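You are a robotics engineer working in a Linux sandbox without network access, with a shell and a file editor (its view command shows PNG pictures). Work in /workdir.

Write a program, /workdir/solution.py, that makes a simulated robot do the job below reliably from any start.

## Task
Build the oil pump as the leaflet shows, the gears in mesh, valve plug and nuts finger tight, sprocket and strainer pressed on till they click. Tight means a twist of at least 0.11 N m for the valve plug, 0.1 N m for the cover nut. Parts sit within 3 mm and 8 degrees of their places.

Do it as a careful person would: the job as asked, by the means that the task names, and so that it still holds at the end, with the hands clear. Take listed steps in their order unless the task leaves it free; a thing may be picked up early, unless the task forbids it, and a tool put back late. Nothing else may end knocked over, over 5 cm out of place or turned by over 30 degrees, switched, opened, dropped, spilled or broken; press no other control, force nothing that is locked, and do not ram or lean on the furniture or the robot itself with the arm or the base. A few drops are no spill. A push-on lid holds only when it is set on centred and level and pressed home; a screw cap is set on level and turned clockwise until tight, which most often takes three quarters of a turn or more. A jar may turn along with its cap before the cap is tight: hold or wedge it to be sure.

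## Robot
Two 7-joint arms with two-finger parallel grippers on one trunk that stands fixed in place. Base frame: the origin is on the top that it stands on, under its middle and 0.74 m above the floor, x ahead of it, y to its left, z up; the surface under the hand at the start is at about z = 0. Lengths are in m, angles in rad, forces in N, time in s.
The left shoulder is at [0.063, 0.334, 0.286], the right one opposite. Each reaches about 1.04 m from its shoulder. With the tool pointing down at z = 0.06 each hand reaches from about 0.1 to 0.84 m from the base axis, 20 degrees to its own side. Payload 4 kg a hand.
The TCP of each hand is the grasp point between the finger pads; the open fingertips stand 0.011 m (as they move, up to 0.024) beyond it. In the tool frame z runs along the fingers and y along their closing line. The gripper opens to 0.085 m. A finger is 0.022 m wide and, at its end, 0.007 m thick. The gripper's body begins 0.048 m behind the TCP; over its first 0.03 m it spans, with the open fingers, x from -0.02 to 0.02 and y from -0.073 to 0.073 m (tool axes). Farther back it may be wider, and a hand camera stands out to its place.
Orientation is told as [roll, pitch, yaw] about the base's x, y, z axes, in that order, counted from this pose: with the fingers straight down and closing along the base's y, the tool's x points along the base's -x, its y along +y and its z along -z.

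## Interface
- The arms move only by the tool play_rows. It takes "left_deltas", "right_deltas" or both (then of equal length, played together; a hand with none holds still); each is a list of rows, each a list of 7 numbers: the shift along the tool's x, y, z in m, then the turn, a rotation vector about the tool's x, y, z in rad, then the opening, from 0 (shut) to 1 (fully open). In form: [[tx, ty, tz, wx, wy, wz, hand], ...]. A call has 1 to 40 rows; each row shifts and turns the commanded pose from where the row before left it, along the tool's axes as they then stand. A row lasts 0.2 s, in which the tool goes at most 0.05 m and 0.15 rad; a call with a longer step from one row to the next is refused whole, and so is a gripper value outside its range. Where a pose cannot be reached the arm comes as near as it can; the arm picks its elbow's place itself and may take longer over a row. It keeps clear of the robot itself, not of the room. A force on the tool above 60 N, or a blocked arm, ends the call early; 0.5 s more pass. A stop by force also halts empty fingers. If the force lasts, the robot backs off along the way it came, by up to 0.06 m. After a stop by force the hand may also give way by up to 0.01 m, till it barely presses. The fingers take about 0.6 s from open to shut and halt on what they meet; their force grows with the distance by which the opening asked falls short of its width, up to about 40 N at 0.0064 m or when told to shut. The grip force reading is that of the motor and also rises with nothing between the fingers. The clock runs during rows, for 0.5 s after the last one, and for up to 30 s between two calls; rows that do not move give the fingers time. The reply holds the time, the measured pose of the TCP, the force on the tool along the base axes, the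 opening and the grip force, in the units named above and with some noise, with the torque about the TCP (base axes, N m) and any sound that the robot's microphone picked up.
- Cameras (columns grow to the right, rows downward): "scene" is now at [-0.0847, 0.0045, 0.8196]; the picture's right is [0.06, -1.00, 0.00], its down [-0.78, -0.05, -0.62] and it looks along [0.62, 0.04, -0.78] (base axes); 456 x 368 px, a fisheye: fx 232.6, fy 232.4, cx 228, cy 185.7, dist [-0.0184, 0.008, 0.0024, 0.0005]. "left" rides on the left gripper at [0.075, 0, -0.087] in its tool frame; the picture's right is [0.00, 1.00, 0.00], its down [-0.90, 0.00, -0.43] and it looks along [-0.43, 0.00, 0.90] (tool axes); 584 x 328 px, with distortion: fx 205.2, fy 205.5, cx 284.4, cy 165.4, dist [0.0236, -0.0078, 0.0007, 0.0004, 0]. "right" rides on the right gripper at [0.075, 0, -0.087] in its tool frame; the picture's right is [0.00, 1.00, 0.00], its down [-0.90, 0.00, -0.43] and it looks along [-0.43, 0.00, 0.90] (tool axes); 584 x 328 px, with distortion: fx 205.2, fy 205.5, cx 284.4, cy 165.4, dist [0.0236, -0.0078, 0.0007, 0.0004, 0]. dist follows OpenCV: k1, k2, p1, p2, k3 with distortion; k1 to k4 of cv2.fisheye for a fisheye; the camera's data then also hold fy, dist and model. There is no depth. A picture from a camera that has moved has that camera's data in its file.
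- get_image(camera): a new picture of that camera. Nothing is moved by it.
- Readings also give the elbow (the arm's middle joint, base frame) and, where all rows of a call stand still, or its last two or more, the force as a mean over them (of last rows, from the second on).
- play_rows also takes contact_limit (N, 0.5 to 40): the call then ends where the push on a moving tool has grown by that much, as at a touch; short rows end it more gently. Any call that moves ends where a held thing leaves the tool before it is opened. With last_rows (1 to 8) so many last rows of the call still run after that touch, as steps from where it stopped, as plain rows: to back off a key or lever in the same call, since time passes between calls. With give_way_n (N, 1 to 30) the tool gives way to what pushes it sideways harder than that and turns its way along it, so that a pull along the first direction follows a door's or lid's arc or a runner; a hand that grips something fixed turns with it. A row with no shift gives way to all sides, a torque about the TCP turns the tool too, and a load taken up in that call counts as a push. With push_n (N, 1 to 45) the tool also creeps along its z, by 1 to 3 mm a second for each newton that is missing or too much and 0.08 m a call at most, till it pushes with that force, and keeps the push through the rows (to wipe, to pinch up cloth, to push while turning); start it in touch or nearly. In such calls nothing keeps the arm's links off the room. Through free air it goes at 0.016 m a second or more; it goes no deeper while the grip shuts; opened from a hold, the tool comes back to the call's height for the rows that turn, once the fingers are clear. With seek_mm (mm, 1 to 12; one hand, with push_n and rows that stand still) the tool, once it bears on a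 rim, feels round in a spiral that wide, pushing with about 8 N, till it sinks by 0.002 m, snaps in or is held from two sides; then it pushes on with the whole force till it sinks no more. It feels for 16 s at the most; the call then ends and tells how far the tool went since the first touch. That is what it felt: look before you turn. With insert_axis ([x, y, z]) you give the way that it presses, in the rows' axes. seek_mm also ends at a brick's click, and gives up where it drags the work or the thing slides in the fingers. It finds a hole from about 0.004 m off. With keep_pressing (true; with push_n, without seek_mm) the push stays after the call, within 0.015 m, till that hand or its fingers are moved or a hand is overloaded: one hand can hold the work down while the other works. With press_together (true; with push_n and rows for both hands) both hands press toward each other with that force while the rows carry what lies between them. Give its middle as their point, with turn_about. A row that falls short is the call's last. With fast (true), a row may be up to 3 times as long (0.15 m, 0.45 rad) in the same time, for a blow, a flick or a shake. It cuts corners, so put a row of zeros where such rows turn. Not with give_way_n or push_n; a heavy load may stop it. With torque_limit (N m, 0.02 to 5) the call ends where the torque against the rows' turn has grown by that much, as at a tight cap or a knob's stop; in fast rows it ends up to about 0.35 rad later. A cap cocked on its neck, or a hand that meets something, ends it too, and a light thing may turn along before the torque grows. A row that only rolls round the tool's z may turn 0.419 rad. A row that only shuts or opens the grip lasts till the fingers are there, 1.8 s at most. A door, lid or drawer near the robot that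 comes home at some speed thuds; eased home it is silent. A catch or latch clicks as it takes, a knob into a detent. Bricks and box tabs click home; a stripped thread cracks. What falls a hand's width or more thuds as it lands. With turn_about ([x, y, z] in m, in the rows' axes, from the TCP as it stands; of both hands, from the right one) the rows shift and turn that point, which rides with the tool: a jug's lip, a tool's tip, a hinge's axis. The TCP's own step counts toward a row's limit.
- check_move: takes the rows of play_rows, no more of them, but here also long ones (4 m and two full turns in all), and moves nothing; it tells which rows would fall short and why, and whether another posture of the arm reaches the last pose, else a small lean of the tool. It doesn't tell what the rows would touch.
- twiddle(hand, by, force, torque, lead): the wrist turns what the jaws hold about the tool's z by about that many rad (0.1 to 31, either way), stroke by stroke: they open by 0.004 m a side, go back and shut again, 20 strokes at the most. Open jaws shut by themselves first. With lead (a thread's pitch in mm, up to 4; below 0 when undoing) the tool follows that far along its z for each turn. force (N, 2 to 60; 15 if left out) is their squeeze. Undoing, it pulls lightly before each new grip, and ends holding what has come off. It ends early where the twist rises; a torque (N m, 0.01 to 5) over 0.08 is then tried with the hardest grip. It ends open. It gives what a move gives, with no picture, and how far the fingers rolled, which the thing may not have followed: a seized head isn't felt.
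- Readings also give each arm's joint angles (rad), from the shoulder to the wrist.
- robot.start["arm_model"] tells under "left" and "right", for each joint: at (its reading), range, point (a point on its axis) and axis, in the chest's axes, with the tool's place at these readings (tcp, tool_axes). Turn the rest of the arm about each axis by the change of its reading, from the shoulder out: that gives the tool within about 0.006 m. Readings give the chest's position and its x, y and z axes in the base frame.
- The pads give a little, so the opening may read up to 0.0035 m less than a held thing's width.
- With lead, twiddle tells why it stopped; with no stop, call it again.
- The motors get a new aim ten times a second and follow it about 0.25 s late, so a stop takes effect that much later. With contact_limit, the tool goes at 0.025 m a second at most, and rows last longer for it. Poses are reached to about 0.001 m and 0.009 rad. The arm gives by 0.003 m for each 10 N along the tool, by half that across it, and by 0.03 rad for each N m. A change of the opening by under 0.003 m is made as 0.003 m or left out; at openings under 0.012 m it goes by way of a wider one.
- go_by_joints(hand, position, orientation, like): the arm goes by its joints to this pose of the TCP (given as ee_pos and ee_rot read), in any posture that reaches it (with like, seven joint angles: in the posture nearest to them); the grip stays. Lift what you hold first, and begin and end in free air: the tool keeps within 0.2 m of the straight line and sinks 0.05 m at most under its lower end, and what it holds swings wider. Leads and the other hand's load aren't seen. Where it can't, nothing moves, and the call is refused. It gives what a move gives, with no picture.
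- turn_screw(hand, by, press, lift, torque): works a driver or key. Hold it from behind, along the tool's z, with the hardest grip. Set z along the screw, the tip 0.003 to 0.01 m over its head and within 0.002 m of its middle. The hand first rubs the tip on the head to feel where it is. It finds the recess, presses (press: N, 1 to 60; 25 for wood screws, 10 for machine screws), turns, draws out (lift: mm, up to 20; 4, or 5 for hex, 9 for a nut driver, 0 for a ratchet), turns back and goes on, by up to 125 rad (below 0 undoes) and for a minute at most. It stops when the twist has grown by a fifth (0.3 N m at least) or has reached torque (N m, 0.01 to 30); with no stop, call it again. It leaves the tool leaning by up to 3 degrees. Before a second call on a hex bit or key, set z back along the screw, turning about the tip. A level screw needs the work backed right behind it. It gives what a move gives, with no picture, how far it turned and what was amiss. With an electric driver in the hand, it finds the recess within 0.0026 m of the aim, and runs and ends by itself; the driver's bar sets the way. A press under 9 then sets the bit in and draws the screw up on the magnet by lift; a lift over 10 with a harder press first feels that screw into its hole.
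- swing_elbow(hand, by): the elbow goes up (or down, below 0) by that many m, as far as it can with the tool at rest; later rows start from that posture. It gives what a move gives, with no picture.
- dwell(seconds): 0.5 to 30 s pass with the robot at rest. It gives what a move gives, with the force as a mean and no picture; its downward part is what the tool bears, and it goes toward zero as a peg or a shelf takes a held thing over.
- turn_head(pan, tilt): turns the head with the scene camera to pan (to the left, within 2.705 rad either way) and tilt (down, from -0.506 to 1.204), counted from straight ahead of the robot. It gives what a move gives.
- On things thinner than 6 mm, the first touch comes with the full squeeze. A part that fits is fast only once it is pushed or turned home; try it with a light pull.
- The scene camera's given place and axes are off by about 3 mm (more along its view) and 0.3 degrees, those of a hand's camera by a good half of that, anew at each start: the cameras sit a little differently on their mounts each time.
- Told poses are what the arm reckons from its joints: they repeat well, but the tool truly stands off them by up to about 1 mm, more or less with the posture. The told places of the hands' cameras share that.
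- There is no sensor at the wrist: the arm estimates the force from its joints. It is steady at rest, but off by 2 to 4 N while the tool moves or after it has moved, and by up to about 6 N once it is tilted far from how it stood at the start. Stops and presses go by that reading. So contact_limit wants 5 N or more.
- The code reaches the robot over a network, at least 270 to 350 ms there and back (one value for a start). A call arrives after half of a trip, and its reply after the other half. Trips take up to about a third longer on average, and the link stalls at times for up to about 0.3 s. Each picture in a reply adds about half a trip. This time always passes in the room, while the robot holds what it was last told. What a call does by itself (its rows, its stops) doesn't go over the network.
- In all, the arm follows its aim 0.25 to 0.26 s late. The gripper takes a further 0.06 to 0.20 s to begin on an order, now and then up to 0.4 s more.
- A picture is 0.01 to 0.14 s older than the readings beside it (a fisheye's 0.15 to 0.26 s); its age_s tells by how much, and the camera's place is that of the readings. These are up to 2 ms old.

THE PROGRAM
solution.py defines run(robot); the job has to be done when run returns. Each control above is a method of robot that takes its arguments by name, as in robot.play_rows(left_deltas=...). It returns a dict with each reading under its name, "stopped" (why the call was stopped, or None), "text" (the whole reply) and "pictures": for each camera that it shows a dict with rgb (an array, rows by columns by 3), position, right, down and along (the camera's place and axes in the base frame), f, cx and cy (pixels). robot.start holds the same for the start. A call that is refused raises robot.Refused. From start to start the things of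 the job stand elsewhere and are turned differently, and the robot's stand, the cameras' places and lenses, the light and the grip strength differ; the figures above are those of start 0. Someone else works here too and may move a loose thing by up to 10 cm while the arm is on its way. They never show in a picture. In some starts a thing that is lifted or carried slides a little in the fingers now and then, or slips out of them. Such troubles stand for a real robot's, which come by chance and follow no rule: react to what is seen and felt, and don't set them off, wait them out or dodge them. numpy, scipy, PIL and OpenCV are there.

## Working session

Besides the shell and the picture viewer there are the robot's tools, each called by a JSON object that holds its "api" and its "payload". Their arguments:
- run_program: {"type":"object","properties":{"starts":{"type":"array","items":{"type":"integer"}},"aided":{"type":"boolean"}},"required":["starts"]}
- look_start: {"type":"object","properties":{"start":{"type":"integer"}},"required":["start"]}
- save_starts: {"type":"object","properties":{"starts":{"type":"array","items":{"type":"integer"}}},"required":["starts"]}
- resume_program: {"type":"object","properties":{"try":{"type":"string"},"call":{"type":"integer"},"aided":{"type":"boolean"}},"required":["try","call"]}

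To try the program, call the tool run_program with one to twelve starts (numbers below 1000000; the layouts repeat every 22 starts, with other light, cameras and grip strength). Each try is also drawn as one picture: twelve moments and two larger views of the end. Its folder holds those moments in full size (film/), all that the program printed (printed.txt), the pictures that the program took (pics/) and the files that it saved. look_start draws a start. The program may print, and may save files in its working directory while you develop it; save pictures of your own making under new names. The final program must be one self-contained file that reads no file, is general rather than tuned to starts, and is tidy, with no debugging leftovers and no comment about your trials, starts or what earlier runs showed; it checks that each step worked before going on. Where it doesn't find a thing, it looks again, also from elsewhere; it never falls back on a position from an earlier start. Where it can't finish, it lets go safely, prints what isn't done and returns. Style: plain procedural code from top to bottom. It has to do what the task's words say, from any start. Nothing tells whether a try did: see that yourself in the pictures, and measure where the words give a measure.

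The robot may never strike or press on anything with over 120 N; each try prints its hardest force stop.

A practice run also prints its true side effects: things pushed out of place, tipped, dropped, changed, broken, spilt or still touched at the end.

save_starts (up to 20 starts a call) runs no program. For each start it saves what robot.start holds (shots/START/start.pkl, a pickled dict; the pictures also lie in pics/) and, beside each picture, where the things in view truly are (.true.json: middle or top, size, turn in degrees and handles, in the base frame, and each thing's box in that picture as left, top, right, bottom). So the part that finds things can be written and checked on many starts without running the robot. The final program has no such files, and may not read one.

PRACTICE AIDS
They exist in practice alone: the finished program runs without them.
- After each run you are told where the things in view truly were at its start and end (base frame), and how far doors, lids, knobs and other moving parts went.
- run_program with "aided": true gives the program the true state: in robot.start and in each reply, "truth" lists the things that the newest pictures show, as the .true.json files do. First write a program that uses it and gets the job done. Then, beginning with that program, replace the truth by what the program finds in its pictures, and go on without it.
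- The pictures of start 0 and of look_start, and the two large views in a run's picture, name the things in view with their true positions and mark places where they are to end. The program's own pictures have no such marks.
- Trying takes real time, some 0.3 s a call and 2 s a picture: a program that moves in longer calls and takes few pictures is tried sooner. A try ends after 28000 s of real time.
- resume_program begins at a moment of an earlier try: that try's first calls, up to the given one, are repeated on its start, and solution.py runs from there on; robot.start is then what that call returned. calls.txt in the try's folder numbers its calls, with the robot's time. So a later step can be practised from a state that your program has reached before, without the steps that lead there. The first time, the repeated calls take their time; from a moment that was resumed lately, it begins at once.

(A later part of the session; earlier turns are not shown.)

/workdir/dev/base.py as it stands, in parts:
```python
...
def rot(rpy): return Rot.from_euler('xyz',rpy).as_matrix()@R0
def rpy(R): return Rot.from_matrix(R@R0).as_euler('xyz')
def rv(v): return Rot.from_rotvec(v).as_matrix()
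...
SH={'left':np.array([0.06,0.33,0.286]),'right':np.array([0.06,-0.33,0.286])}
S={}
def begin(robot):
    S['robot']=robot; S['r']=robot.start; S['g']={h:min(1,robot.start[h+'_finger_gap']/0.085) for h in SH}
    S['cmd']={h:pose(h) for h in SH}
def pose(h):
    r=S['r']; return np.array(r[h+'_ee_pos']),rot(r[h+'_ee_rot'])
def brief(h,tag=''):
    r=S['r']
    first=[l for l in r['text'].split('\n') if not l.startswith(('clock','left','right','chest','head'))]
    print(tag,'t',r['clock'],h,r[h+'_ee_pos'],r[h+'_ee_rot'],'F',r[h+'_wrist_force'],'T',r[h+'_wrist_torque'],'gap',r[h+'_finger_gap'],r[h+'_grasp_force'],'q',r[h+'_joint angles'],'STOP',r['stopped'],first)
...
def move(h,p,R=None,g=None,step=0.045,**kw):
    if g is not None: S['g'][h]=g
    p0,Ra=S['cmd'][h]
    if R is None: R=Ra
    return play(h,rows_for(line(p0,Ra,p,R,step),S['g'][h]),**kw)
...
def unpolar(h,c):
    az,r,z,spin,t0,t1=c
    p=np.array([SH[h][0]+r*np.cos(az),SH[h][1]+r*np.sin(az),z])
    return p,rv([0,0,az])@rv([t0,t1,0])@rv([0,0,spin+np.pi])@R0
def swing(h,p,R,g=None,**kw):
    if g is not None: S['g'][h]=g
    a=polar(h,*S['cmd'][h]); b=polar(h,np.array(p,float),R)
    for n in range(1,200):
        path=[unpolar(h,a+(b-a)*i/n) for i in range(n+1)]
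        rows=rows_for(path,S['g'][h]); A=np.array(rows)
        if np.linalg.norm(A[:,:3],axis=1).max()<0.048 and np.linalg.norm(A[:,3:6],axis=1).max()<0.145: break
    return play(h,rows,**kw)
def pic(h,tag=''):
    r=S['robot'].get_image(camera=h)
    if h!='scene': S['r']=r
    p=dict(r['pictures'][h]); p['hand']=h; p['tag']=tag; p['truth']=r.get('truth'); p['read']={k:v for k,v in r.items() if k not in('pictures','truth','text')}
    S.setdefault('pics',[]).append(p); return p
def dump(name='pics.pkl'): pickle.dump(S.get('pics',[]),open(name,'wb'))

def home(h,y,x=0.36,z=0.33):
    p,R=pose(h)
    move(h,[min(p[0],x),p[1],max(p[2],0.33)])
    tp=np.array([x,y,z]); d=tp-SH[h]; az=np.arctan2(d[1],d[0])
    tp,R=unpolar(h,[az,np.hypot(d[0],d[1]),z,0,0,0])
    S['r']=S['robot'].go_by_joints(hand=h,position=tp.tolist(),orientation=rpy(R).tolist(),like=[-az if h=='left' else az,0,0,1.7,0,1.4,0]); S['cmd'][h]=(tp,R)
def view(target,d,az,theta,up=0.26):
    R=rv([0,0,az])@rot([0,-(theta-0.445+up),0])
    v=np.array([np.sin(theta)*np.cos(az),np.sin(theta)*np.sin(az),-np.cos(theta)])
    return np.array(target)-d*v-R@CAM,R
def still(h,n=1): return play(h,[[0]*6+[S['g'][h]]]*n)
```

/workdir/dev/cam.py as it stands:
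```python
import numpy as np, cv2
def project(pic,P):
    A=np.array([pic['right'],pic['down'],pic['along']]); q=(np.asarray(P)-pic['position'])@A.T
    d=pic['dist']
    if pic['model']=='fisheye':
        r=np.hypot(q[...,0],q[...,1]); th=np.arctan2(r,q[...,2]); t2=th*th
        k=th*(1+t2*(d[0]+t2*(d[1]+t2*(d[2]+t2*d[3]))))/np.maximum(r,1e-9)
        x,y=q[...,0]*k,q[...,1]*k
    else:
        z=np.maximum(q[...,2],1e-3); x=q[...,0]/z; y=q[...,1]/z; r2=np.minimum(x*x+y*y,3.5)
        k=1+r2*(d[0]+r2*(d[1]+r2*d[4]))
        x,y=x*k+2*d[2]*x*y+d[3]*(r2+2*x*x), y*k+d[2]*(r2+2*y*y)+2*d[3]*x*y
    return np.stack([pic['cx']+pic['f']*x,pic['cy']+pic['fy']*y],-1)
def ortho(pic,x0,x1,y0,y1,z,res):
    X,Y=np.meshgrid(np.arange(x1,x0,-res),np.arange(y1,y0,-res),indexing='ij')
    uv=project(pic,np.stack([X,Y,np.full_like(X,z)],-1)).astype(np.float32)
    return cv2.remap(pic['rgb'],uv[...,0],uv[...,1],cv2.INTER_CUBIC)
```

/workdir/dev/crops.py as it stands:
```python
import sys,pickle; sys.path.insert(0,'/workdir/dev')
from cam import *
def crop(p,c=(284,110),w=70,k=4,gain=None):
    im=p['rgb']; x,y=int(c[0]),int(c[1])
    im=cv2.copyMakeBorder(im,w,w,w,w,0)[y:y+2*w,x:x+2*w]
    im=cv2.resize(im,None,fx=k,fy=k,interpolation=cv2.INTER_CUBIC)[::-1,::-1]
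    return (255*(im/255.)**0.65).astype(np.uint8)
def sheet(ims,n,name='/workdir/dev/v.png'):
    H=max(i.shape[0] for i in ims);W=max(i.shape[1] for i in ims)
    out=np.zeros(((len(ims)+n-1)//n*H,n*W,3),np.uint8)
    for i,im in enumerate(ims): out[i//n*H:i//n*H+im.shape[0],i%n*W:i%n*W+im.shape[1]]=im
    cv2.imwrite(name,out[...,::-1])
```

View /workdir/dev/v.png

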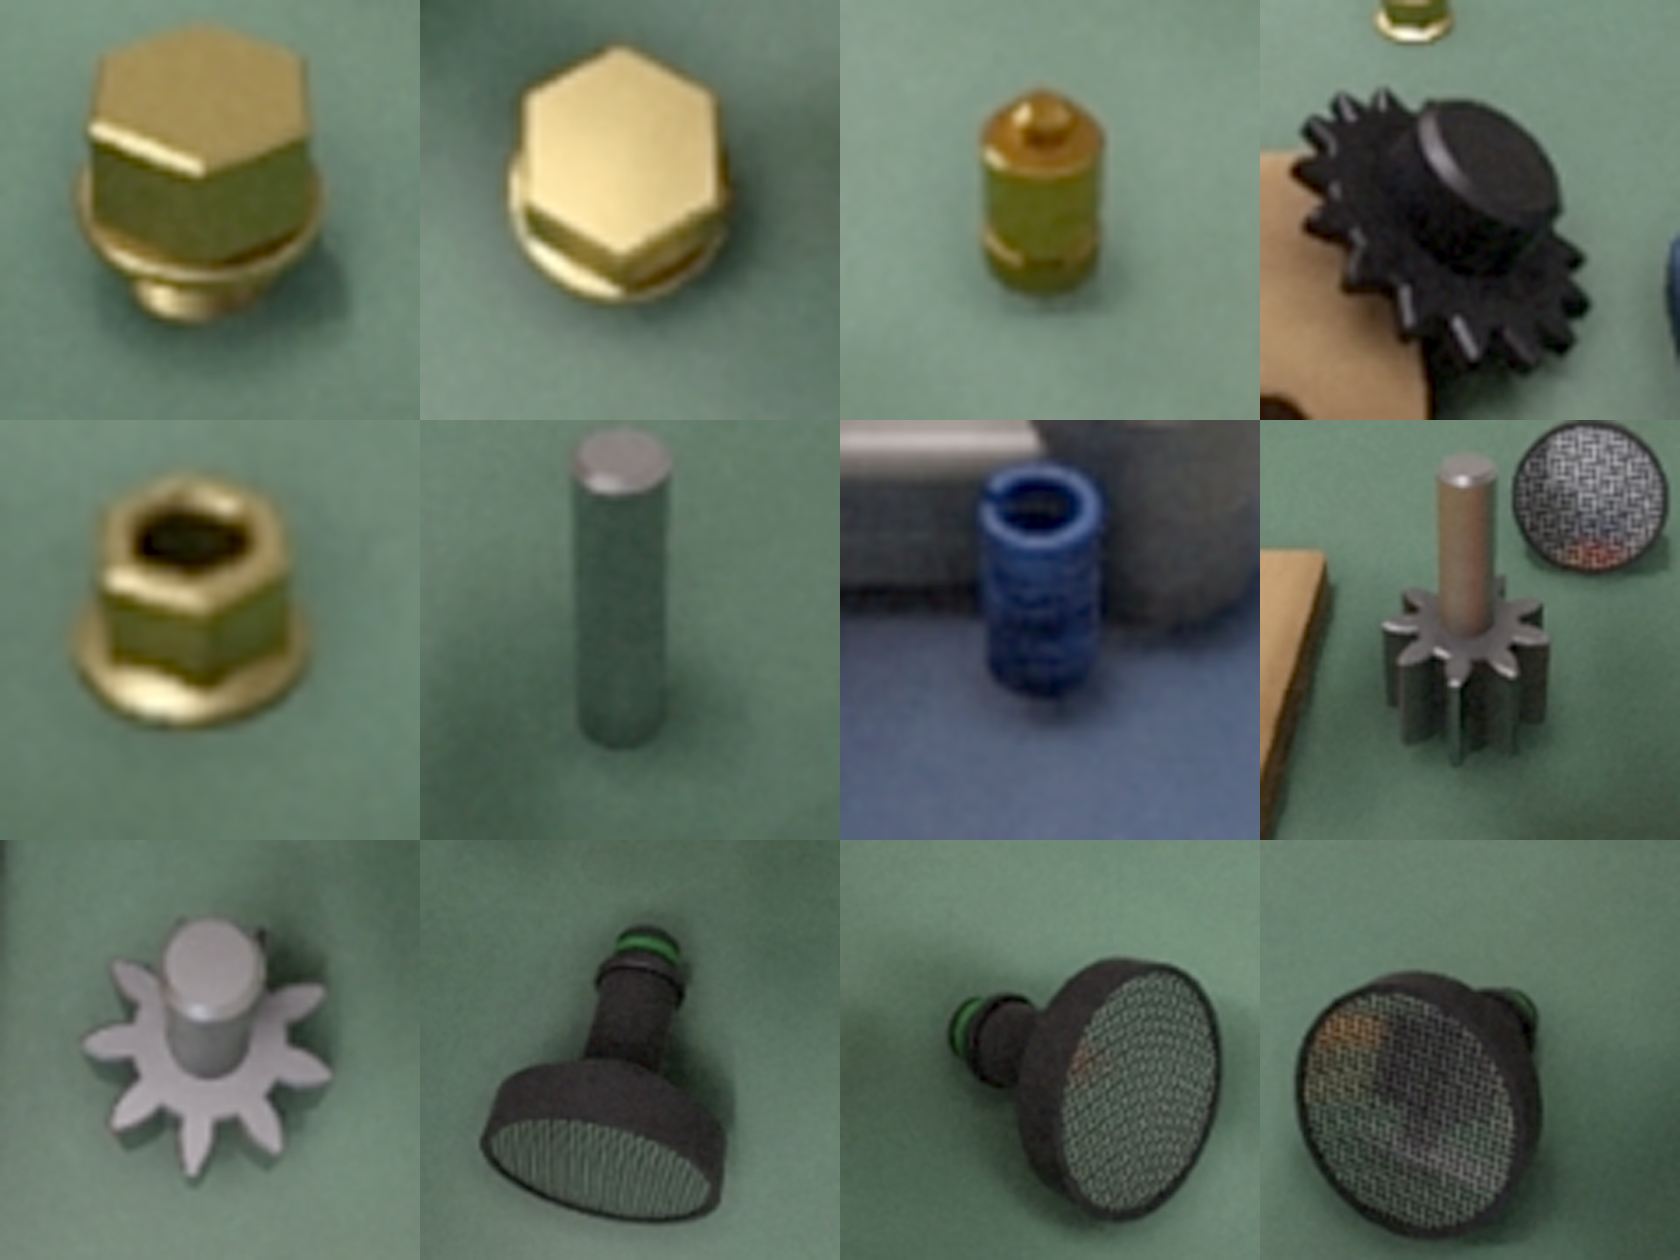

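View /workdir/dev/v2.png

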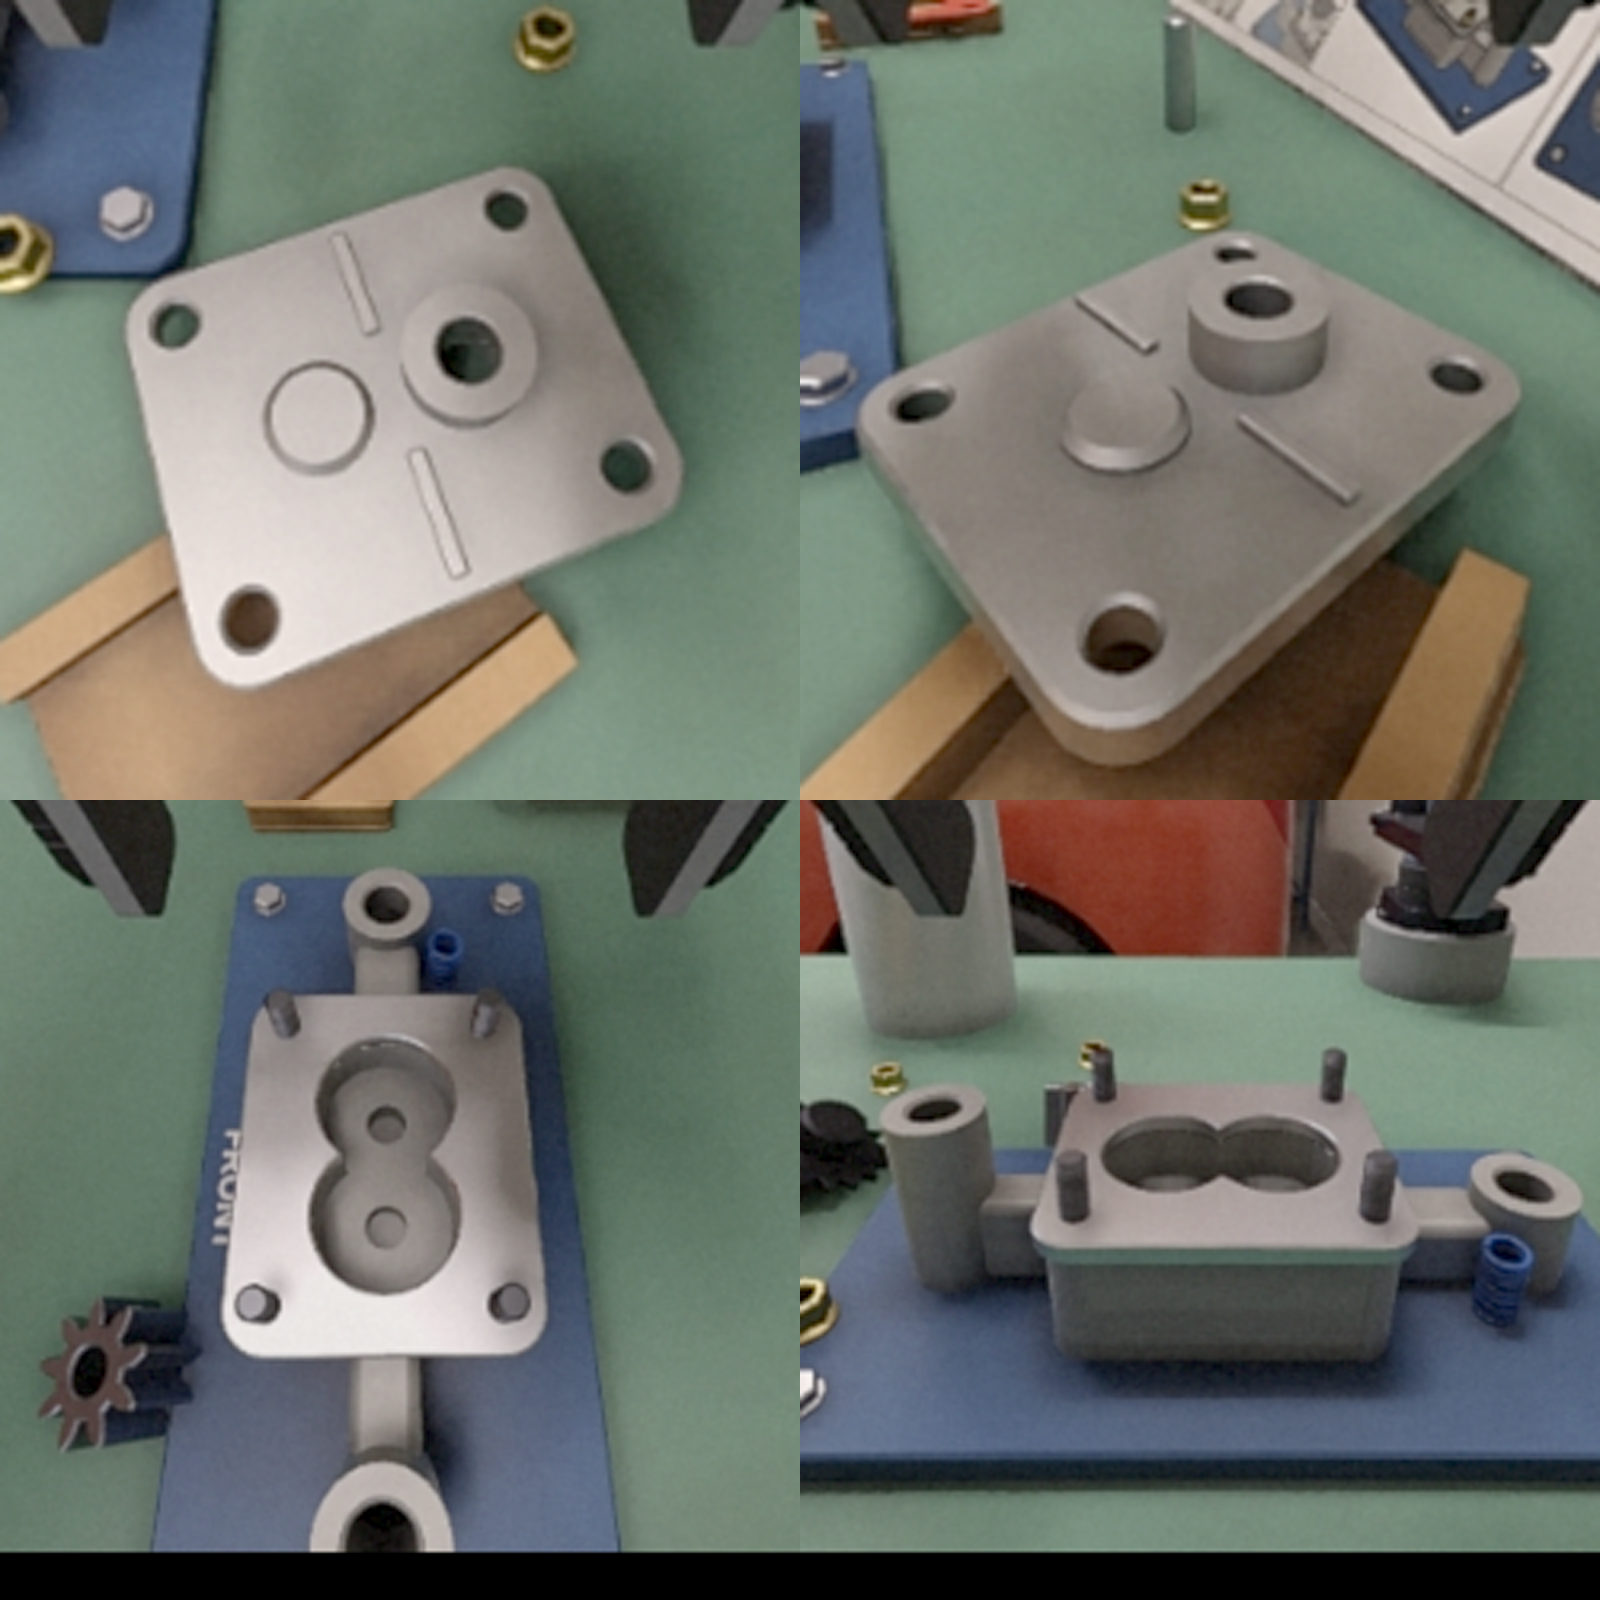

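```bash
cd /workdir
cat > dev/exp3.py <<'E'
def fproject(pic,P):
    A=np.array([pic['right'],pic['down'],pic['along']]); q=(np.asarray(P)-pic['position'])@A.T; d=pic['dist']
    r=np.hypot(q[...,0],q[...,1]); th=np.arctan2(r,q[...,2]); t2=th*th
    k=th*(1+t2*(d[0]+t2*(d[1]+t2*(d[2]+t2*d[3]))))/np.maximum(r,1e-9)
    return np.stack([pic['cx']+pic['f']*q[...,0]*k,pic['cy']+pic['fy']*q[...,1]*k],-1)
def bench(p):
    X,Y=np.meshgrid(np.arange(-0.4,1.0,0.005),np.arange(-1.1,1.1,0.005),indexing='ij')
    uv=fproject(p,np.stack([X,Y,0*X],-1)).astype(np.float32)
    o=cv2.remap(p['rgb'],uv[...,0],uv[...,1],cv2.INTER_LINEAR).astype(float)
    g=(o[...,1]>1.15*o[...,0])&(o[...,1]>1.08*o[...,2])&(o[...,1]>25)
    g=cv2.morphologyEx(g.astype(np.uint8),cv2.MORPH_OPEN,np.ones((3,3)))>0
    return np.percentile(X[g],[0.3,99.7]),np.percentile(Y[g],[0.3,99.7])
def park(h):
    s=1 if h=='left' else -1
    p,R=unpolar(h,[-0.3 if h=='left' else 0,0.42,0.70,0,0,-0.9]); swing(h,p,R); brief(h,'park')
def run(robot):
    begin(robot)
    xs,ys=bench(robot.start['pictures']['scene']); x0=xs[0]
    home('left',0.22,x=x0+0.39); home('right',-0.36,x=x0+0.39)
    park('right'); park('left')
    S['r']=robot.turn_head(pan=float(np.arctan2(ys.mean(),0.45)),tilt=1.0); p=pic('scene','scene')
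    xs,ys=bench(p); x0=xs[0]; ym=ys.mean(); print(xs,ys)
    for h,s in(('left',1),('right',-1)):
        R=rot([0,0,s*np.pi/2])
        for i,dy in enumerate(np.linspace(0.46,-0.02,6)):
            p=np.array([x0+0.34,ym+s*dy,0.185])
            if i==0:
                az=np.arctan2(*(p-SH[h])[1::-1]); 
                swing(h,*unpolar(h,[-0.5 if h=='left' else 0,0.3,0.33,0,0,0]))
                swing(h,p,R)
            else: move(h,p)
            still(h); brief(h,'survey'); print(S['r'][h+'_elbow']); pic(h,'survey')
        c=np.array([x0+0.335,ym-0.01,0.05]); az=np.arctan2(*(c-SH[h])[1::-1])
        for k in (-1.4,0,1.4):
            p,R=view(c,0.19,az+np.pi+k,0.45,0.15); swing(h,p,R); still(h); brief(h,'pump'); print(S['r'][h+'_elbow']); pic(h,'pump')
        swing(h,*unpolar(h,[-0.5 if h=='left' else 0,0.3,0.33,0,0,0])); park(h)
    dump()
E
cat dev/base.py dev/exp3.py > solution.py
```

```text
(no output)
```

{"api": "run_program", "payload": {"starts": [8,2], "aided": true}}

```text
start 8: the program ran to its end; ended at 113 s after 68 calls; force stops 0; side effects: none; picture: runs/008_start8/film.png
truly, at the start (base frame, m): idler spindle middle [0.392, -0.188, 0.023], turned 55.0 degrees; idler gear middle [0.196, -0.184, 0.012], turned -149.0 degrees; drive gear middle [0.281, -0.028, 0.03], turned 138.0 degrees; relief piston middle [0.478, -0.372, 0.012], turned -179.0 degrees; relief spring middle [0.204, -0.086, 0.012], turned 160.0 degrees; red gasket middle [0.396, 0.081, 0.017], turned -82.0 degrees; pump cover middle [0.394, -0.073, 0.011], turned -95.0 degrees; valve plug middle [0.397, -0.462, 0.011], turned 52.0 degrees; cover nut middle [0.297, -0.28, 0.015], turned 69.0 degrees; cover nut middle [0.425, -0.54, 0.005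], turned 142.0 degrees; drive sprocket middle [0.377, -0.331, 0.01], turned -44.0 degrees; pickup strainer middle [0.181, 0.191, 0.016], turned -88.0 degrees; leaflet middle [0.61, -0.138, 0.133], turned -91.0 degrees; gasket rest middle [0.396, 0.081, 0.008], turned -82.0 degrees; cover rest middle [0.394, -0.394, 0.008], turned -85.0 degrees; valve block middle [0.262, -0.427, 0.012], turned -90.0 degrees
truly, at the end (base frame, m): idler spindle middle [0.392, -0.188, 0.023], turned 55.0 degrees; idler gear middle [0.196, -0.184, 0.012], turned -149.0 degrees; drive gear middle [0.281, -0.028, 0.03], turned 138.0 degrees; relief spring middle [0.204, -0.086, 0.012], turned 160.0 degrees; red gasket middle [0.396, 0.081, 0.017], turned -82.0 degrees; pump cover middle [0.394, -0.073, 0.011], turned -95.0 degrees; valve plug middle [0.397, -0.462, 0.011], turned 52.0 degrees; cover nut middle [0.113, -0.141, 0.005], turned -3.0 degrees; cover nut middle [0.297, -0.28, 0.015], turned 69.0 degrees; cover nut middle [0.126, -0.274, 0.005], turned 160.0 degrees; drive sprocket middle [0.377, -0.331, 0.01], turned -44.0 degrees; pickup strainer middle [0.181, 0.191, 0.016], turned -88.0 degrees
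 [0.0, -0.003, -1.573] F [-0.6, -1.2, -0.3] T [0.22, -0.13, 0.13] gap 0.0853 0.1 q [-1.194, 0.211, -0.599, 2.108, 0.162, 0.864, 2.068] STOP None ['the left upper arm leant on something, up to 21 N', 'stops so far: 1']
[0.085, -0.411, 0.6978]
survey t 81.8 right [0.2986, -0.4258, 0.1852] [0.0, -0.003, -1.573] F [-0.8, -1.7, -0.5] T [0.28, -0.18, 0.19] gap 0.0853 0.1 q [-1.03, 0.096, -0.688, 2.232, 0.087, 0.836, 1.855] STOP None ['the left upper arm leant on something, up to 20 N', 'stops so far: 1']
[0.0731, -0.364, 0.705]
survey t 84.7 right [0.2988, -0.33, 0.1849] [0.0, -0.004, -1.573] F [-0.6, -1.2, 0.0] T [0.05, -0.26, 0.12] gap 0.0853 0.0 q [-0.801, 0.054, -0.82, 2.274, 0.058, 0.831, 1.513] STOP None ['the left upper arm leant on something, up to 19 N', 'stops so far: 1']
[0.0669, -0.348, 0.7059]
survey t 87.9 right [0.2981, -0.2344, 0.1851] [0.0, -0.004, -1.573] F [-0.3, -1.4, -0.1] T [0.17, 0.0, 0.25] gap 0.0853 0.1 q [-0.485, 0.131, -0.937, 2.227, 0.147, 0.843, 1.023] STOP None ['the left upper arm leant on something, up to 19 N', 'stops so far: 1']
[0.1011, -0.3599, 0.704]
survey t 90.9 right [0.2988, -0.1382, 0.185] [0.0, -0.004, -1.573] F [0.3, -0.4, 0.6] T [0.03, -0.08, 0.2] gap 0.0853 0.0 q [-0.105, 0.293, -0.948, 2.098, 0.309, 0.895, 0.55] STOP None ['the left upper arm leant on something, up to 19 N', 'stops so far: 1']
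[0.1752, -0.35, 0.6899]
pump t 96.6 right [0.2908, -0.1648, 0.1468] [0.002, -0.156, 2.344] F [0.4, -0.7, 1.1] T [0.16, 0.03, 0.12] gap 0.0853 0.0 q [0.143, 0.255, -0.374, 2.215, -0.087, 0.733, -1.237] STOP None ['the left upper arm leant on something, up to 12 N', 'stops so far: 1']
[0.164, -0.3209, 0.6942]
pump t 101.0 right [0.2899, -0.1711, 0.147] [-0.002, -0.154, -2.539] F [0.2, 0.4, -0.8] T [0.0, -0.02, 0.15] gap 0.0853 0.1 q [0.084, 0.367, -0.656, 2.115, 0.257, 0.904, -0.297] STOP None ['the left upper arm leant on something, up to 13 N', 'stops so far: 1']
[0.207, -0.3239, 0.6801]
pump t 105.5 right [0.2959, -0.1726, 0.147] [-0.005, -0.159, -1.138] F [-0.9, -0.3, 0.1] T [-0.01, -0.2, 0.17] gap 0.0853 0.0 q [-0.03, 0.405, -0.993, 2.197, 0.618, 0.904, 0.63] STOP None ['the left upper arm leant on something, up to 12 N', 'stops so far: 1']
[0.221, -0.3431, 0.675]
park t 113.1 right [0.4796, -0.3303, 0.6995] [-0.002, 0.899, 3.136] F [-1.2, -2.0, 0.0] T [0.32, -0.24, 0.21] gap 0.0853 0.0 q [-0.712, -0.188, -0.435, 1.073, -0.274, 1.353, 0.175] STOP None ['the left upper arm leant on something, up to 15 N', 'stops so far: 1']

start 2: the program ran to its end; ended at 111 s after 68 calls; force stops 0; side effects: none; picture: runs/008_start2/film.png
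truly, at the start (base frame, m): idler spindle middle [0.352, 0.145, 0.023], turned -55.0 degrees; idler gear middle [0.299, 0.29, 0.018], turned 138.0 degrees; drive gear middle [0.276, 0.578, 0.037], turned 117.0 degrees; red gasket middle [0.303, 0.331, 0.025], turned -89.0 degrees; pump cover middle [0.321, -0.179, 0.02], turned -45.0 degrees; drive sprocket middle [0.25, -0.058, 0.016], turned 84.0 degrees; pickup strainer middle [0.006, 0.428, 0.016], turned -126.0 degrees; leaflet middle [0.492, 0.13, 0.133], turned -93.0 degrees; cover rest middle [0.292, -0.09, 0.008], turned -122.0 degrees; gasket rest middle [0.3, 0.348, 0.008], turned -86.0 degrees; valve block middle [0.162, -0.127, 0.012], turned -90.0 degrees
truly, at the end (base frame, m): idler gear middle [0.299, 0.29, 0.018], turned 138.0 degrees; drive gear middle [0.276, 0.578, 0.037], turned 117.0 degrees; relief piston middle [0.066, 0.175, 0.012], turned -85.0 degrees; relief spring middle [0.177, 0.02, 0.022], turned -11.0 degrees; red gasket middle [0.303, 0.331, 0.025], turned -89.0 degrees; pump cover middle [0.321, -0.179, 0.02], turned -45.0 degrees; valve plug middle [0.07, 0.036, 0.011], turned -165.0 degrees; cover nut middle [0.162, -0.123, 0.017], turned 24.0 degrees; cover nut middle [0.156, 0.212, 0.015], turned -42.0 degrees; cover nut middle [0.0, -0.08, 0.005], turned -121.0 degrees; drive sprocket middle [0.25, -0.058, 0.016], turned 84.0 degrees; pickup strainer middle [0.006, 0.428, 0.016], turned -126.0 degrees
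.1335, 0.147] [0.005, -0.157, -2.73] F [1.2, -1.0, 1.8] T [0.22, 0.09, 0.25] gap 0.0853 0.0 q [-1.288, -0.82, -1.342, 2.339, -0.866, 1.367, 0.028] STOP None []
[-0.0369, 0.0339, 0.569]
park t 66.1 left [0.461, 0.2064, 0.7] [-0.002, 0.899, 2.838] F [0.9, -1.9, -0.3] T [0.27, -0.12, 0.16] gap 0.0853 0.0 q [-1.11, -0.293, -0.696, 1.068, -0.689, 1.482, 0.426] STOP None []
survey t 73.5 right [0.1956, -0.315, 0.1849] [0.0, 0.0, -1.574] F [0.5, 2.5, -1.9] T [-0.38, 0.12, -0.18] gap 0.0853 0.1 q [-0.133, -0.26, -0.173, 2.506, -0.056, 0.892, 1.569] STOP None []
[-0.0489, -0.321, 0.692]
survey t 76.4 right [0.1956, -0.2192, 0.1847] [0.002, -0.002, -1.574] F [0.2, 1.4, -1.1] T [-0.15, 0.17, -0.06] gap 0.0853 0.0 q [-0.007, -0.161, -0.576, 2.423, -0.115, 0.857, 1.079] STOP None []
[-0.0111, -0.3361, 0.7011]
survey t 79.3 right [0.1957, -0.1229, 0.1846] [0.002, -0.002, -1.575] F [0.9, 1.5, -1.5] T [-0.15, 0.26, -0.1] gap 0.0853 0.2 q [0.175, 0.087, -0.855, 2.253, 0.091, 0.833, 0.48] STOP None []
[0.093, -0.3322, 0.7049]
survey t 82.3 right [0.1954, -0.027, 0.1847] [0.002, -0.002, -1.575] F [1.2, 2.3, 0.4] T [-0.35, 0.26, -0.13] gap 0.0853 0.1 q [0.494, 0.323, -0.819, 2.03, 0.302, 0.909, 0.093] STOP None []
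[0.1769, -0.2749, 0.6861]
survey t 85.2 right [0.1961, 0.0693, 0.1851] [0.002, 0.0, -1.574] F [-1.3, 1.2, -0.9] T [-0.12, -0.12, -0.1] gap 0.0853 0.0 q [0.733, 0.51, -0.742, 1.759, 0.398, 1.028, -0.052] STOP None []
[0.2151, -0.2, 0.655]
survey t 88.1 right [0.1956, 0.1644, 0.1847] [0.002, 0.0, -1.574] F [0.2, 1.2, 0.4] T [-0.19, 0.02, -0.11] gap 0.0853 0.0 q [0.916, 0.688, -0.677, 1.438, 0.449, 1.175, -0.089] STOP None []
[0.226, -0.1252, 0.6139]
pump t 92.8 right [0.1859, 0.1358, 0.1476] [-0.002, -0.15, 3.04] F [1.1, 1.7, -1.0] T [-0.25, 0.33, -0.16] gap 0.0853 0.0 q [1.012, 0.62, -0.316, 1.585, 0.04, 0.988, -1.398] STOP None []
[0.1941, -0.127, 0.63]
pump t 97.2 right [0.1891, 0.1308, 0.1471] [0.005, -0.155, -1.848] F [-0.8, 2.0, -1.3] T [-0.28, 0.02, -0.1] gap 0.0853 0.1 q [0.969, 0.745, -0.585, 1.443, 0.386, 1.232, -0.323] STOP None []
[0.2249, -0.1009, 0.598]
pump t 101.5 right [0.1952, 0.133, 0.1473] [0.002, -0.152, -0.445] F [-0.9, 1.8, -3.0] T [-0.24, -0.12, -0.2] gap 0.0853 0.0 q [0.878, 0.771, -0.871, 1.571, 0.756, 1.215, 0.744] STOP None []
[0.2509, -0.1121, 0.5909]
park t 110.8 right [0.4786, -0.3305, 0.6993] [0.0, 0.901, 3.14] F [-2.1, 3.0, -0.8] T [-0.35, -0.26, -0.44] gap 0.0853 0.0 q [-0.368, -0.176, -0.227, 1.086, -0.14, 1.332, 0.091] STOP None []
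```

```bash
cd /workdir; for d in $(ls -d runs/* | tail -2); do echo $d; paste -s -d' ' $d/printed.txt | sed -E 's/ (park|survey|pump|SHORT)/\n\1/g' | sed -E 's/T \[[^]]*\] gap [0-9. ]*//; s/STOP None \[\]//' | cut -c1-220; done
```

```text
runs/008_start2
park t 21.6 right [0.4799, -0.33, 0.6998] [0.003, 0.899, -3.14] F [-3.3, 3.5, -0.3] q [-0.37, -0.171, -0.232, 1.079, -0.136, 1.333, 0.091] 
park t 24.6 left [0.4611, 0.2064, 0.7008] [-0.002, 0.895, 2.836] F [1.9, -1.6, 0.0] q [0.204, -0.166, -0.054, 1.072, -0.04, 1.339, 0.031]  [-0.145  0.645] [-0.45  0.74]
survey t 33.8 left [0.1951, 0.6049, 0.1843] [0.004, 0.0, 1.571] F [-0.1, -1.4, 2.4] q [-1.442, 0.188, -0.377, 2.112, 0.096, 0.859, 2.58]  [0.064, 0.407, 0.6999]
survey t 36.9 left [0.1946, 0.5089, 0.1847] [0.004, 0.0, 1.571] F [-0.8, -0.9, -0.1] q [-1.367, -0.007, -0.433, 2.318, 0.0, 0.831, 2.505]  [0.0532, 0.3261, 0.707]
survey t 39.8 left [0.1943, 0.4132, 0.1849] [0.004, 0.0, 1.57] F [0.2, -0.4, 2.8] q [-1.286, -0.222, -0.571, 2.456, -0.15, 0.881, 2.395]  [0.0271, 0.2401, 0.6958]
survey t 42.7 left [0.1947, 0.3172, 0.185] [0.003, -0.002, 1.571] F [1.0, -2.7, 1.7] q [-1.168, -0.447, -0.77, 2.492, -0.36, 1.014, 2.218]  [-0.02, 0.162, 0.663]
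survey t 45.5 left [0.1942, 0.2206, 0.1845] [0.002, 0.0, 1.571] F [-0.2, -1.7, 2.2] q [-1.077, -0.654, -1.004, 2.421, -0.586, 1.183, 2.0]  [-0.0709, 0.105, 0.6159]
survey t 48.4 left [0.1944, 0.1248, 0.1849] [0.002, 0.0, 1.571] F [-0.7, -0.8, 2.2] q [-1.007, -0.74, -1.246, 2.253, -0.733, 1.269, 1.7]  [-0.102, 0.091, 0.5921]
pump t 52.0 left [0.1935, 0.1381, 0.1472] [-0.003, -0.148, 0.758] F [0.8, -0.4, 2.0] q [-0.913, -0.656, -1.464, 2.337, -0.648, 0.944, 2.246]  [-0.1089, 0.1301, 0.615]
pump t 56.2 left [0.1866, 0.139, 0.1468] [0.002, -0.156, 2.155] F [0.7, -1.1, 1.2] q [-1.155, -0.717, -1.529, 2.25, -0.681, 1.18, 1.021]  [-0.064, 0.077, 0.599]
pump t 60.7 left [0.1855, 0.1335, 0.147] [0.005, -0.157, -2.73] F [1.2, -1.0, 1.8] q [-1.288, -0.82, -1.342, 2.339, -0.866, 1.367, 0.028]  [-0.0369, 0.0339, 0.569]
park t 66.1 left [0.461, 0.2064, 0.7] [-0.002, 0.899, 2.838] F [0.9, -1.9, -0.3] q [-1.11, -0.293, -0.696, 1.068, -0.689, 1.482, 0.426] 
survey t 73.5 right [0.1956, -0.315, 0.1849] [0.0, 0.0, -1.574] F [0.5, 2.5, -1.9] q [-0.133, -0.26, -0.173, 2.506, -0.056, 0.892, 1.569]  [-0.0489, -0.321, 0.692]
survey t 76.4 right [0.1956, -0.2192, 0.1847] [0.002, -0.002, -1.574] F [0.2, 1.4, -1.1] q [-0.007, -0.161, -0.576, 2.423, -0.115, 0.857, 1.079]  [-0.0111, -0.3361, 0.7011]
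survey t 79.3 right [0.1957, -0.1229, 0.1846] [0.002, -0.002, -1.575] F [0.9, 1.5, -1.5] q [0.175, 0.087, -0.855, 2.253, 0.091, 0.833, 0.48]  [0.093, -0.3322, 0.7049]
survey t 82.3 right [0.1954, -0.027, 0.1847] [0.002, -0.002, -1.575] F [1.2, 2.3, 0.4] q [0.494, 0.323, -0.819, 2.03, 0.302, 0.909, 0.093]  [0.1769, -0.2749, 0.6861]
survey t 85.2 right [0.1961, 0.0693, 0.1851] [0.002, 0.0, -1.574] F [-1.3, 1.2, -0.9] q [0.733, 0.51, -0.742, 1.759, 0.398, 1.028, -0.052]  [0.2151, -0.2, 0.655]
survey t 88.1 right [0.1956, 0.1644, 0.1847] [0.002, 0.0, -1.574] F [0.2, 1.2, 0.4] q [0.916, 0.688, -0.677, 1.438, 0.449, 1.175, -0.089]  [0.226, -0.1252, 0.6139]
pump t 92.8 right [0.1859, 0.1358, 0.1476] [-0.002, -0.15, 3.04] F [1.1, 1.7, -1.0] q [1.012, 0.62, -0.316, 1.585, 0.04, 0.988, -1.398]  [0.1941, -0.127, 0.63]
pump t 97.2 right [0.1891, 0.1308, 0.1471] [0.005, -0.155, -1.848] F [-0.8, 2.0, -1.3] q [0.969, 0.745, -0.585, 1.443, 0.386, 1.232, -0.323]  [0.2249, -0.1009, 0.598]
pump t 101.5 right [0.1952, 0.133, 0.1473] [0.002, -0.152, -0.445] F [-0.9, 1.8, -3.0] q [0.878, 0.771, -0.871, 1.571, 0.756, 1.215, 0.744]  [0.2509, -0.1121, 0.5909]
park t 110.8 right [0.4786, -0.3305, 0.6993] [0.0, 0.901, 3.14] F [-2.1, 3.0, -0.8] q [-0.368, -0.176, -0.227, 1.086, -0.14, 1.332, 0.091] 
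runs/008_start8
park t 22.8 right [0.4797, -0.3304, 0.6989] [0.004, 0.897, -3.14] F [-0.9, -1.7, 0.2] q [-0.093, -0.169, -0.056, 1.086, -0.035, 1.328, 0.026] 
park t 25.4 left [0.4616, 0.2055, 0.6997] [0.002, 0.895, 2.847] F [-0.9, -1.4, -1.3] q [0.286, -0.166, -0.007, 1.077, -0.005, 1.335, 0.002]  [-0.04   0.745] [-0.75   0.435]
survey t 33.5 left [0.3003, 0.3022, 0.1852] [0.0, -0.002, 1.569] F [-0.5, 0.0, 0.8] q [0.168, 0.021, 0.056, 2.29, 0.002, 0.831, 1.461]  [0.0701, 0.3341, 0.7058]
survey t 37.3 left [0.2996, 0.2072, 0.1851] [0.0, -0.002, 1.569] F [0.2, 1.9, 1.5] q [0.367, 0.089, -0.112, 2.217, 0.016, 0.838, 1.084]  [0.096, 0.3221, 0.7051]
survey t 40.3 left [0.2996, 0.1113, 0.1853] [-0.002, -0.002, 1.569] F [-0.6, 3.0, 0.7] q [0.56, 0.213, -0.209, 2.065, 0.059, 0.871, 0.77]  [0.137, 0.2881, 0.6969]
survey t 43.3 left [0.2999, 0.0149, 0.1855] [0.0, -0.002, 1.569] F [0.1, 2.9, 1.9] q [0.77, 0.358, -0.197, 1.854, 0.087, 0.941, 0.567]  [0.169, 0.232, 0.6799]
survey t 46.3 left [0.2999, -0.0805, 0.1851] [-0.002, -0.002, 1.569] F [0.2, 1.1, 1.4] q [0.908, 0.52, -0.204, 1.587, 0.119, 1.047, 0.429]  [0.1931, 0.17, 0.652]
survey t 50.0 left [0.2997, -0.1776, 0.1852] [0.0, -0.002, 1.569] F [0.8, 1.6, 0.3] q [1.025, 0.707, -0.197, 1.244, 0.138, 1.206, 0.347]  [0.2059, 0.0998, 0.6068]
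pump t 53.8 left [0.299, -0.165, 0.147] [-0.002, -0.153, 0.615] F [0.1, 1.4, 0.6] q [1.012, 0.763, -0.358, 1.316, 0.424, 1.178, 1.066]  [0.218, 0.088, 0.5921]
pump t 58.2 left [0.2928, -0.1636, 0.1468] [0.004, -0.155, 2.009] F [1.6, 1.4, 2.0] q [1.094, 0.812, -0.066, 1.164, 0.045, 1.321, -0.026]  [0.2052, 0.0619, 0.5759]
pump t 62.6 left [0.2898, -0.1695, 0.1469] [-0.002, -0.152, -2.871] F [0.4, 1.3, 1.4] q [1.161, 0.733, 0.195, 1.326, -0.302, 1.154, -1.15]  [0.178, 0.0729, 0.598]
SHORT [0.4612 0.2059 0.7   ] t 68.0 left [0.3838, 0.188, 0.4904] [0.0, 0.388, 2.721] F [0.1, -0.3, -0.3] q [0.716, -0.176, 0.232, 1.497, 0.063, 1.429, -0.056] STOP stopped in row 6 (left hand): the arm was blocked (upper
park t 68.0 left [0.3838, 0.188, 0.4904] [0.0, 0.388, 2.721] F [0.1, -0.3, -0.3] q [0.716, -0.176, 0.232, 1.497, 0.063, 1.429, -0.056] STOP stopped in row 6 (left hand): the arm was blocked (upper arm on something outsid
survey t 75.8 right [0.2983, -0.618, 0.1856] [0.0, -0.004, -1.573] F [0.4, 0.3, 0.0] q [-1.295, 0.354, -0.541, 1.915, 0.229, 0.93, 2.213] STOP None ['the left upper arm leant on something, up to 16 N', 'stops so far: 1']
survey t 78.8 right [0.2984, -0.5223, 0.1854] [0.0, -0.003, -1.573] F [-0.6, -1.2, -0.3] q [-1.194, 0.211, -0.599, 2.108, 0.162, 0.864, 2.068] STOP None ['the left upper arm leant on something, up to 21 N', 'stops so far
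survey t 81.8 right [0.2986, -0.4258, 0.1852] [0.0, -0.003, -1.573] F [-0.8, -1.7, -0.5] q [-1.03, 0.096, -0.688, 2.232, 0.087, 0.836, 1.855] STOP None ['the left upper arm leant on something, up to 20 N', 'stops so far:
survey t 84.7 right [0.2988, -0.33, 0.1849] [0.0, -0.004, -1.573] F [-0.6, -1.2, 0.0] q [-0.801, 0.054, -0.82, 2.274, 0.058, 0.831, 1.513] STOP None ['the left upper arm leant on something, up to 19 N', 'stops so far: 1'
survey t 87.9 right [0.2981, -0.2344, 0.1851] [0.0, -0.004, -1.573] F [-0.3, -1.4, -0.1] q [-0.485, 0.131, -0.937, 2.227, 0.147, 0.843, 1.023] STOP None ['the left upper arm leant on something, up to 19 N', 'stops so far
survey t 90.9 right [0.2988, -0.1382, 0.185] [0.0, -0.004, -1.573] F [0.3, -0.4, 0.6] q [-0.105, 0.293, -0.948, 2.098, 0.309, 0.895, 0.55] STOP None ['the left upper arm leant on something, up to 19 N', 'stops so far: 1'
pump t 96.6 right [0.2908, -0.1648, 0.1468] [0.002, -0.156, 2.344] F [0.4, -0.7, 1.1] q [0.143, 0.255, -0.374, 2.215, -0.087, 0.733, -1.237] STOP None ['the left upper arm leant on something, up to 12 N', 'stops so far: 
pump t 101.0 right [0.2899, -0.1711, 0.147] [-0.002, -0.154, -2.539] F [0.2, 0.4, -0.8] q [0.084, 0.367, -0.656, 2.115, 0.257, 0.904, -0.297] STOP None ['the left upper arm leant on something, up to 13 N', 'stops so far:
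pump t 105.5 right [0.2959, -0.1726, 0.147] [-0.005, -0.159, -1.138] F [-0.9, -0.3, 0.1] q [-0.03, 0.405, -0.993, 2.197, 0.618, 0.904, 0.63] STOP None ['the left upper arm leant on something, up to 12 N', 'stops so far: 
park t 113.1 right [0.4796, -0.3303, 0.6995] [-0.002, 0.899, 3.136] F [-1.2, -2.0, 0.0] q [-0.712, -0.188, -0.435, 1.073, -0.274, 1.353, 0.175] STOP None ['the left upper arm leant on something, up to 15 N', 'stops so fa
```

```bash
cd /workdir
python3 -c "
import pickle,numpy as np
from scipy.spatial.transform import Rotation as Rot
np.set_printoptions(precision=4,suppress=True)
for s in (0,5):
  d=pickle.load(open(f'shots/{s}/start.pkl','rb'))
  for h in('left','right'):
    m=d['arm_model'][h]; P=np.array(m['point']+[m['tcp']]); A=np.array(m['axis']+m['tool_axes'])
    for i in range(7):
        R=Rot.from_rotvec(-m['at'][i]*A[i]/np.linalg.norm(A[i])).as_matrix()
        P[i+1:]=(P[i+1:]-P[i])@R.T+P[i]; A[i+1:]=A[i+1:]@R.T
    print(h,P.T,A.T.round(2),sep='\n')
"
```

```text
left
[[ 0.06    0.06    0.06    0.06    0.0601  0.06    0.0601  0.0602]
 [ 0.33    0.3354  0.3418  0.3354  0.329   0.3288  0.3286  0.3286]
 [-0.1283 -0.      0.2104  0.4208  0.6292  0.7352  0.9027  1.0447]]
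[[ 0. -0.  0.  0.  0. -0.  0. -1.  0.  0.]
 [ 0.  1. -0.  1.  0.  1. -0. -0. -1. -0.]
 [-1.  0.  1.  0.  1. -0.  1.  0. -0.  1.]]
right
[[ 0.06    0.06    0.06    0.06    0.06    0.06    0.06    0.0599]
 [-0.33   -0.3353 -0.3417 -0.3353 -0.329  -0.3288 -0.3286 -0.3286]
 [-0.1283  0.      0.2104  0.4208  0.6292  0.7351  0.9025  1.0446]]
[[ 0.  0.  0.  0.  0.  0. -0. -1. -0.  0.]
 [ 0.  1. -0.  1.  0.  1. -0.  0. -1.  0.]
 [ 1.  0. -1. -0. -1. -0. -1.  0.  0.  1.]]
left
[[ 0.06    0.06    0.06    0.06    0.0601  0.0601  0.0602  0.0602]
 [ 0.33    0.3354  0.3418  0.3354  0.329   0.3288  0.3286  0.3287]
 [-0.1283  0.      0.2104  0.4208  0.6292  0.7352  0.9027  1.0447]]
[[ 0. -0.  0. -0.  0. -0.  0. -1.  0.  0.]
 [ 0.  1.  0.  1.  0.  1.  0. -0. -1.  0.]
 [-1.  0.  1.  0.  1. -0.  1.  0.  0.  1.]]
right
[[ 0.06    0.06    0.06    0.06    0.0601  0.0601  0.0601  0.06  ]
 [-0.33   -0.3354 -0.3418 -0.3354 -0.329  -0.3288 -0.3287 -0.3287]
 [-0.1283  0.      0.2104  0.4209  0.6292  0.7352  0.9027  1.0447]]
[[ 0. -0. -0.  0. -0.  0. -0. -1. -0.  0.]
 [ 0.  1. -0.  1.  0.  1. -0.  0. -1.  0.]
 [ 1.  0. -1.  0. -1.  0. -1.  0.  0.  1.]]
```

```bash
cd /workdir
cat >> dev/base.py <<'E'
def Rz(a): return rv([0,0,a])
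def Ry(a): return rv([0,a,0])
def ik(h,p,R):
    s=1 if h=='left' else -1
    w=np.array(p)-0.3095*R[:,2]-SH[h]; az=np.arctan2(w[1],w[0]); d=np.linalg.norm(w)
    c=(d*d-0.4208**2-0.3144**2)/(2*0.4208*0.3144)
    if abs(c)>1: return None
    q4=np.arccos(c); q2=np.arccos(w[2]/d)-np.arctan2(0.3144*np.sin(q4),0.4208+0.3144*c)
    M=(Rz(az)@Ry(q2+q4)).T@R@Rz(np.pi)
    k=1 if M[0,2]>=0 else -1
    return np.array([-s*az,q2,0,q4,s*np.arctan2(k*M[1,2],k*M[0,2]),k*np.arccos(M[2,2]),s*np.arctan2(k*M[2,1],-k*M[2,0])])
def fk(h,q):
    s=1 if h=='left' else -1
    A=Rz(-s*q[0])@Ry(q[1]); B=A@Rz(s*q[2])@Ry(q[3]); R=B@Rz(s*q[4])@Ry(q[5])@Rz(s*q[6]+np.pi)
    return SH[h]+0.4208*A[:,2]+0.3144*B[:,2]+0.3095*R[:,2],R
def go(h,p,R,tag='go'):
    q=ik(h,p,R); t0=S['r']['clock']; q0=np.array(S['r'][h+'_joint angles'])
    S['r']=S['robot'].go_by_joints(hand=h,position=[float(x) for x in p],orientation=rpy(R).tolist(),like=q.tolist()); S['cmd'][h]=(np.array(p),R)
    pm,Rm=pose(h)
    print(tag,h,'dt %.1f dq %.2f'%(S['r']['clock']-t0,abs(q-q0).max()),'err',((pm-p)*1e3).round(1),'qerr',(S['r'][h+'_joint angles']-q).round(2),'q2 %.2f'%q[1],S['r']['stopped'] or '','LEANT' if 'leant' in S['r']['text'] else '')
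def park(h): go(h,*fk(h,[0.35 if h=='left' else 0,0.03,0,0.6,0,1.6,0]),'park')
E
python3 - <<'E'
s=open('/workdir/dev/exp3.py').read()
i=s.index('def park(h)')
s=s[:i]+'''def run(robot):
    begin(robot)
    park('right'); park('left')
    xs,ys=bench(robot.start['pictures']['scene'])
    S['r']=robot.turn_head(pan=float(np.arctan2(ys.mean(),0.45)),tilt=1.0); p=pic('scene','scene')
    xs,ys=bench(p); x0=xs[0]; ym=ys.mean(); print(xs,ys)
    for h,s in(('left',1),('right',-1)):
        R=rot([0,0,s*np.pi/2])
        for i,dy in enumerate(np.linspace(0.45,-0.03,6)):
            go(h,np.array([max(0.3,x0+0.34),ym+s*dy,0.185]),R); pic(h,'survey')
        c=np.array([x0+0.335,ym-0.01,0.05]); az=np.arctan2(*(c-SH[h])[1::-1])
        for k in (-1.4*s,0,1.4*s):
            p,R=view(c,0.19,az+np.pi+k,0.45,0.15)
            q=ik(h,p,R)
            if q[3]>2.48 or (h=='left' and 0.334-0.42*np.sin(q[1])*np.sin(q[0])>ys[1]-0.075): continue
            go(h,p,R); pic(h,'pump')
        park(h)
    dump()
'''
open('/workdir/dev/exp3.py','w').write(s)
E
cat dev/base.py dev/exp3.py > solution.py
```

```text
(no output)
```

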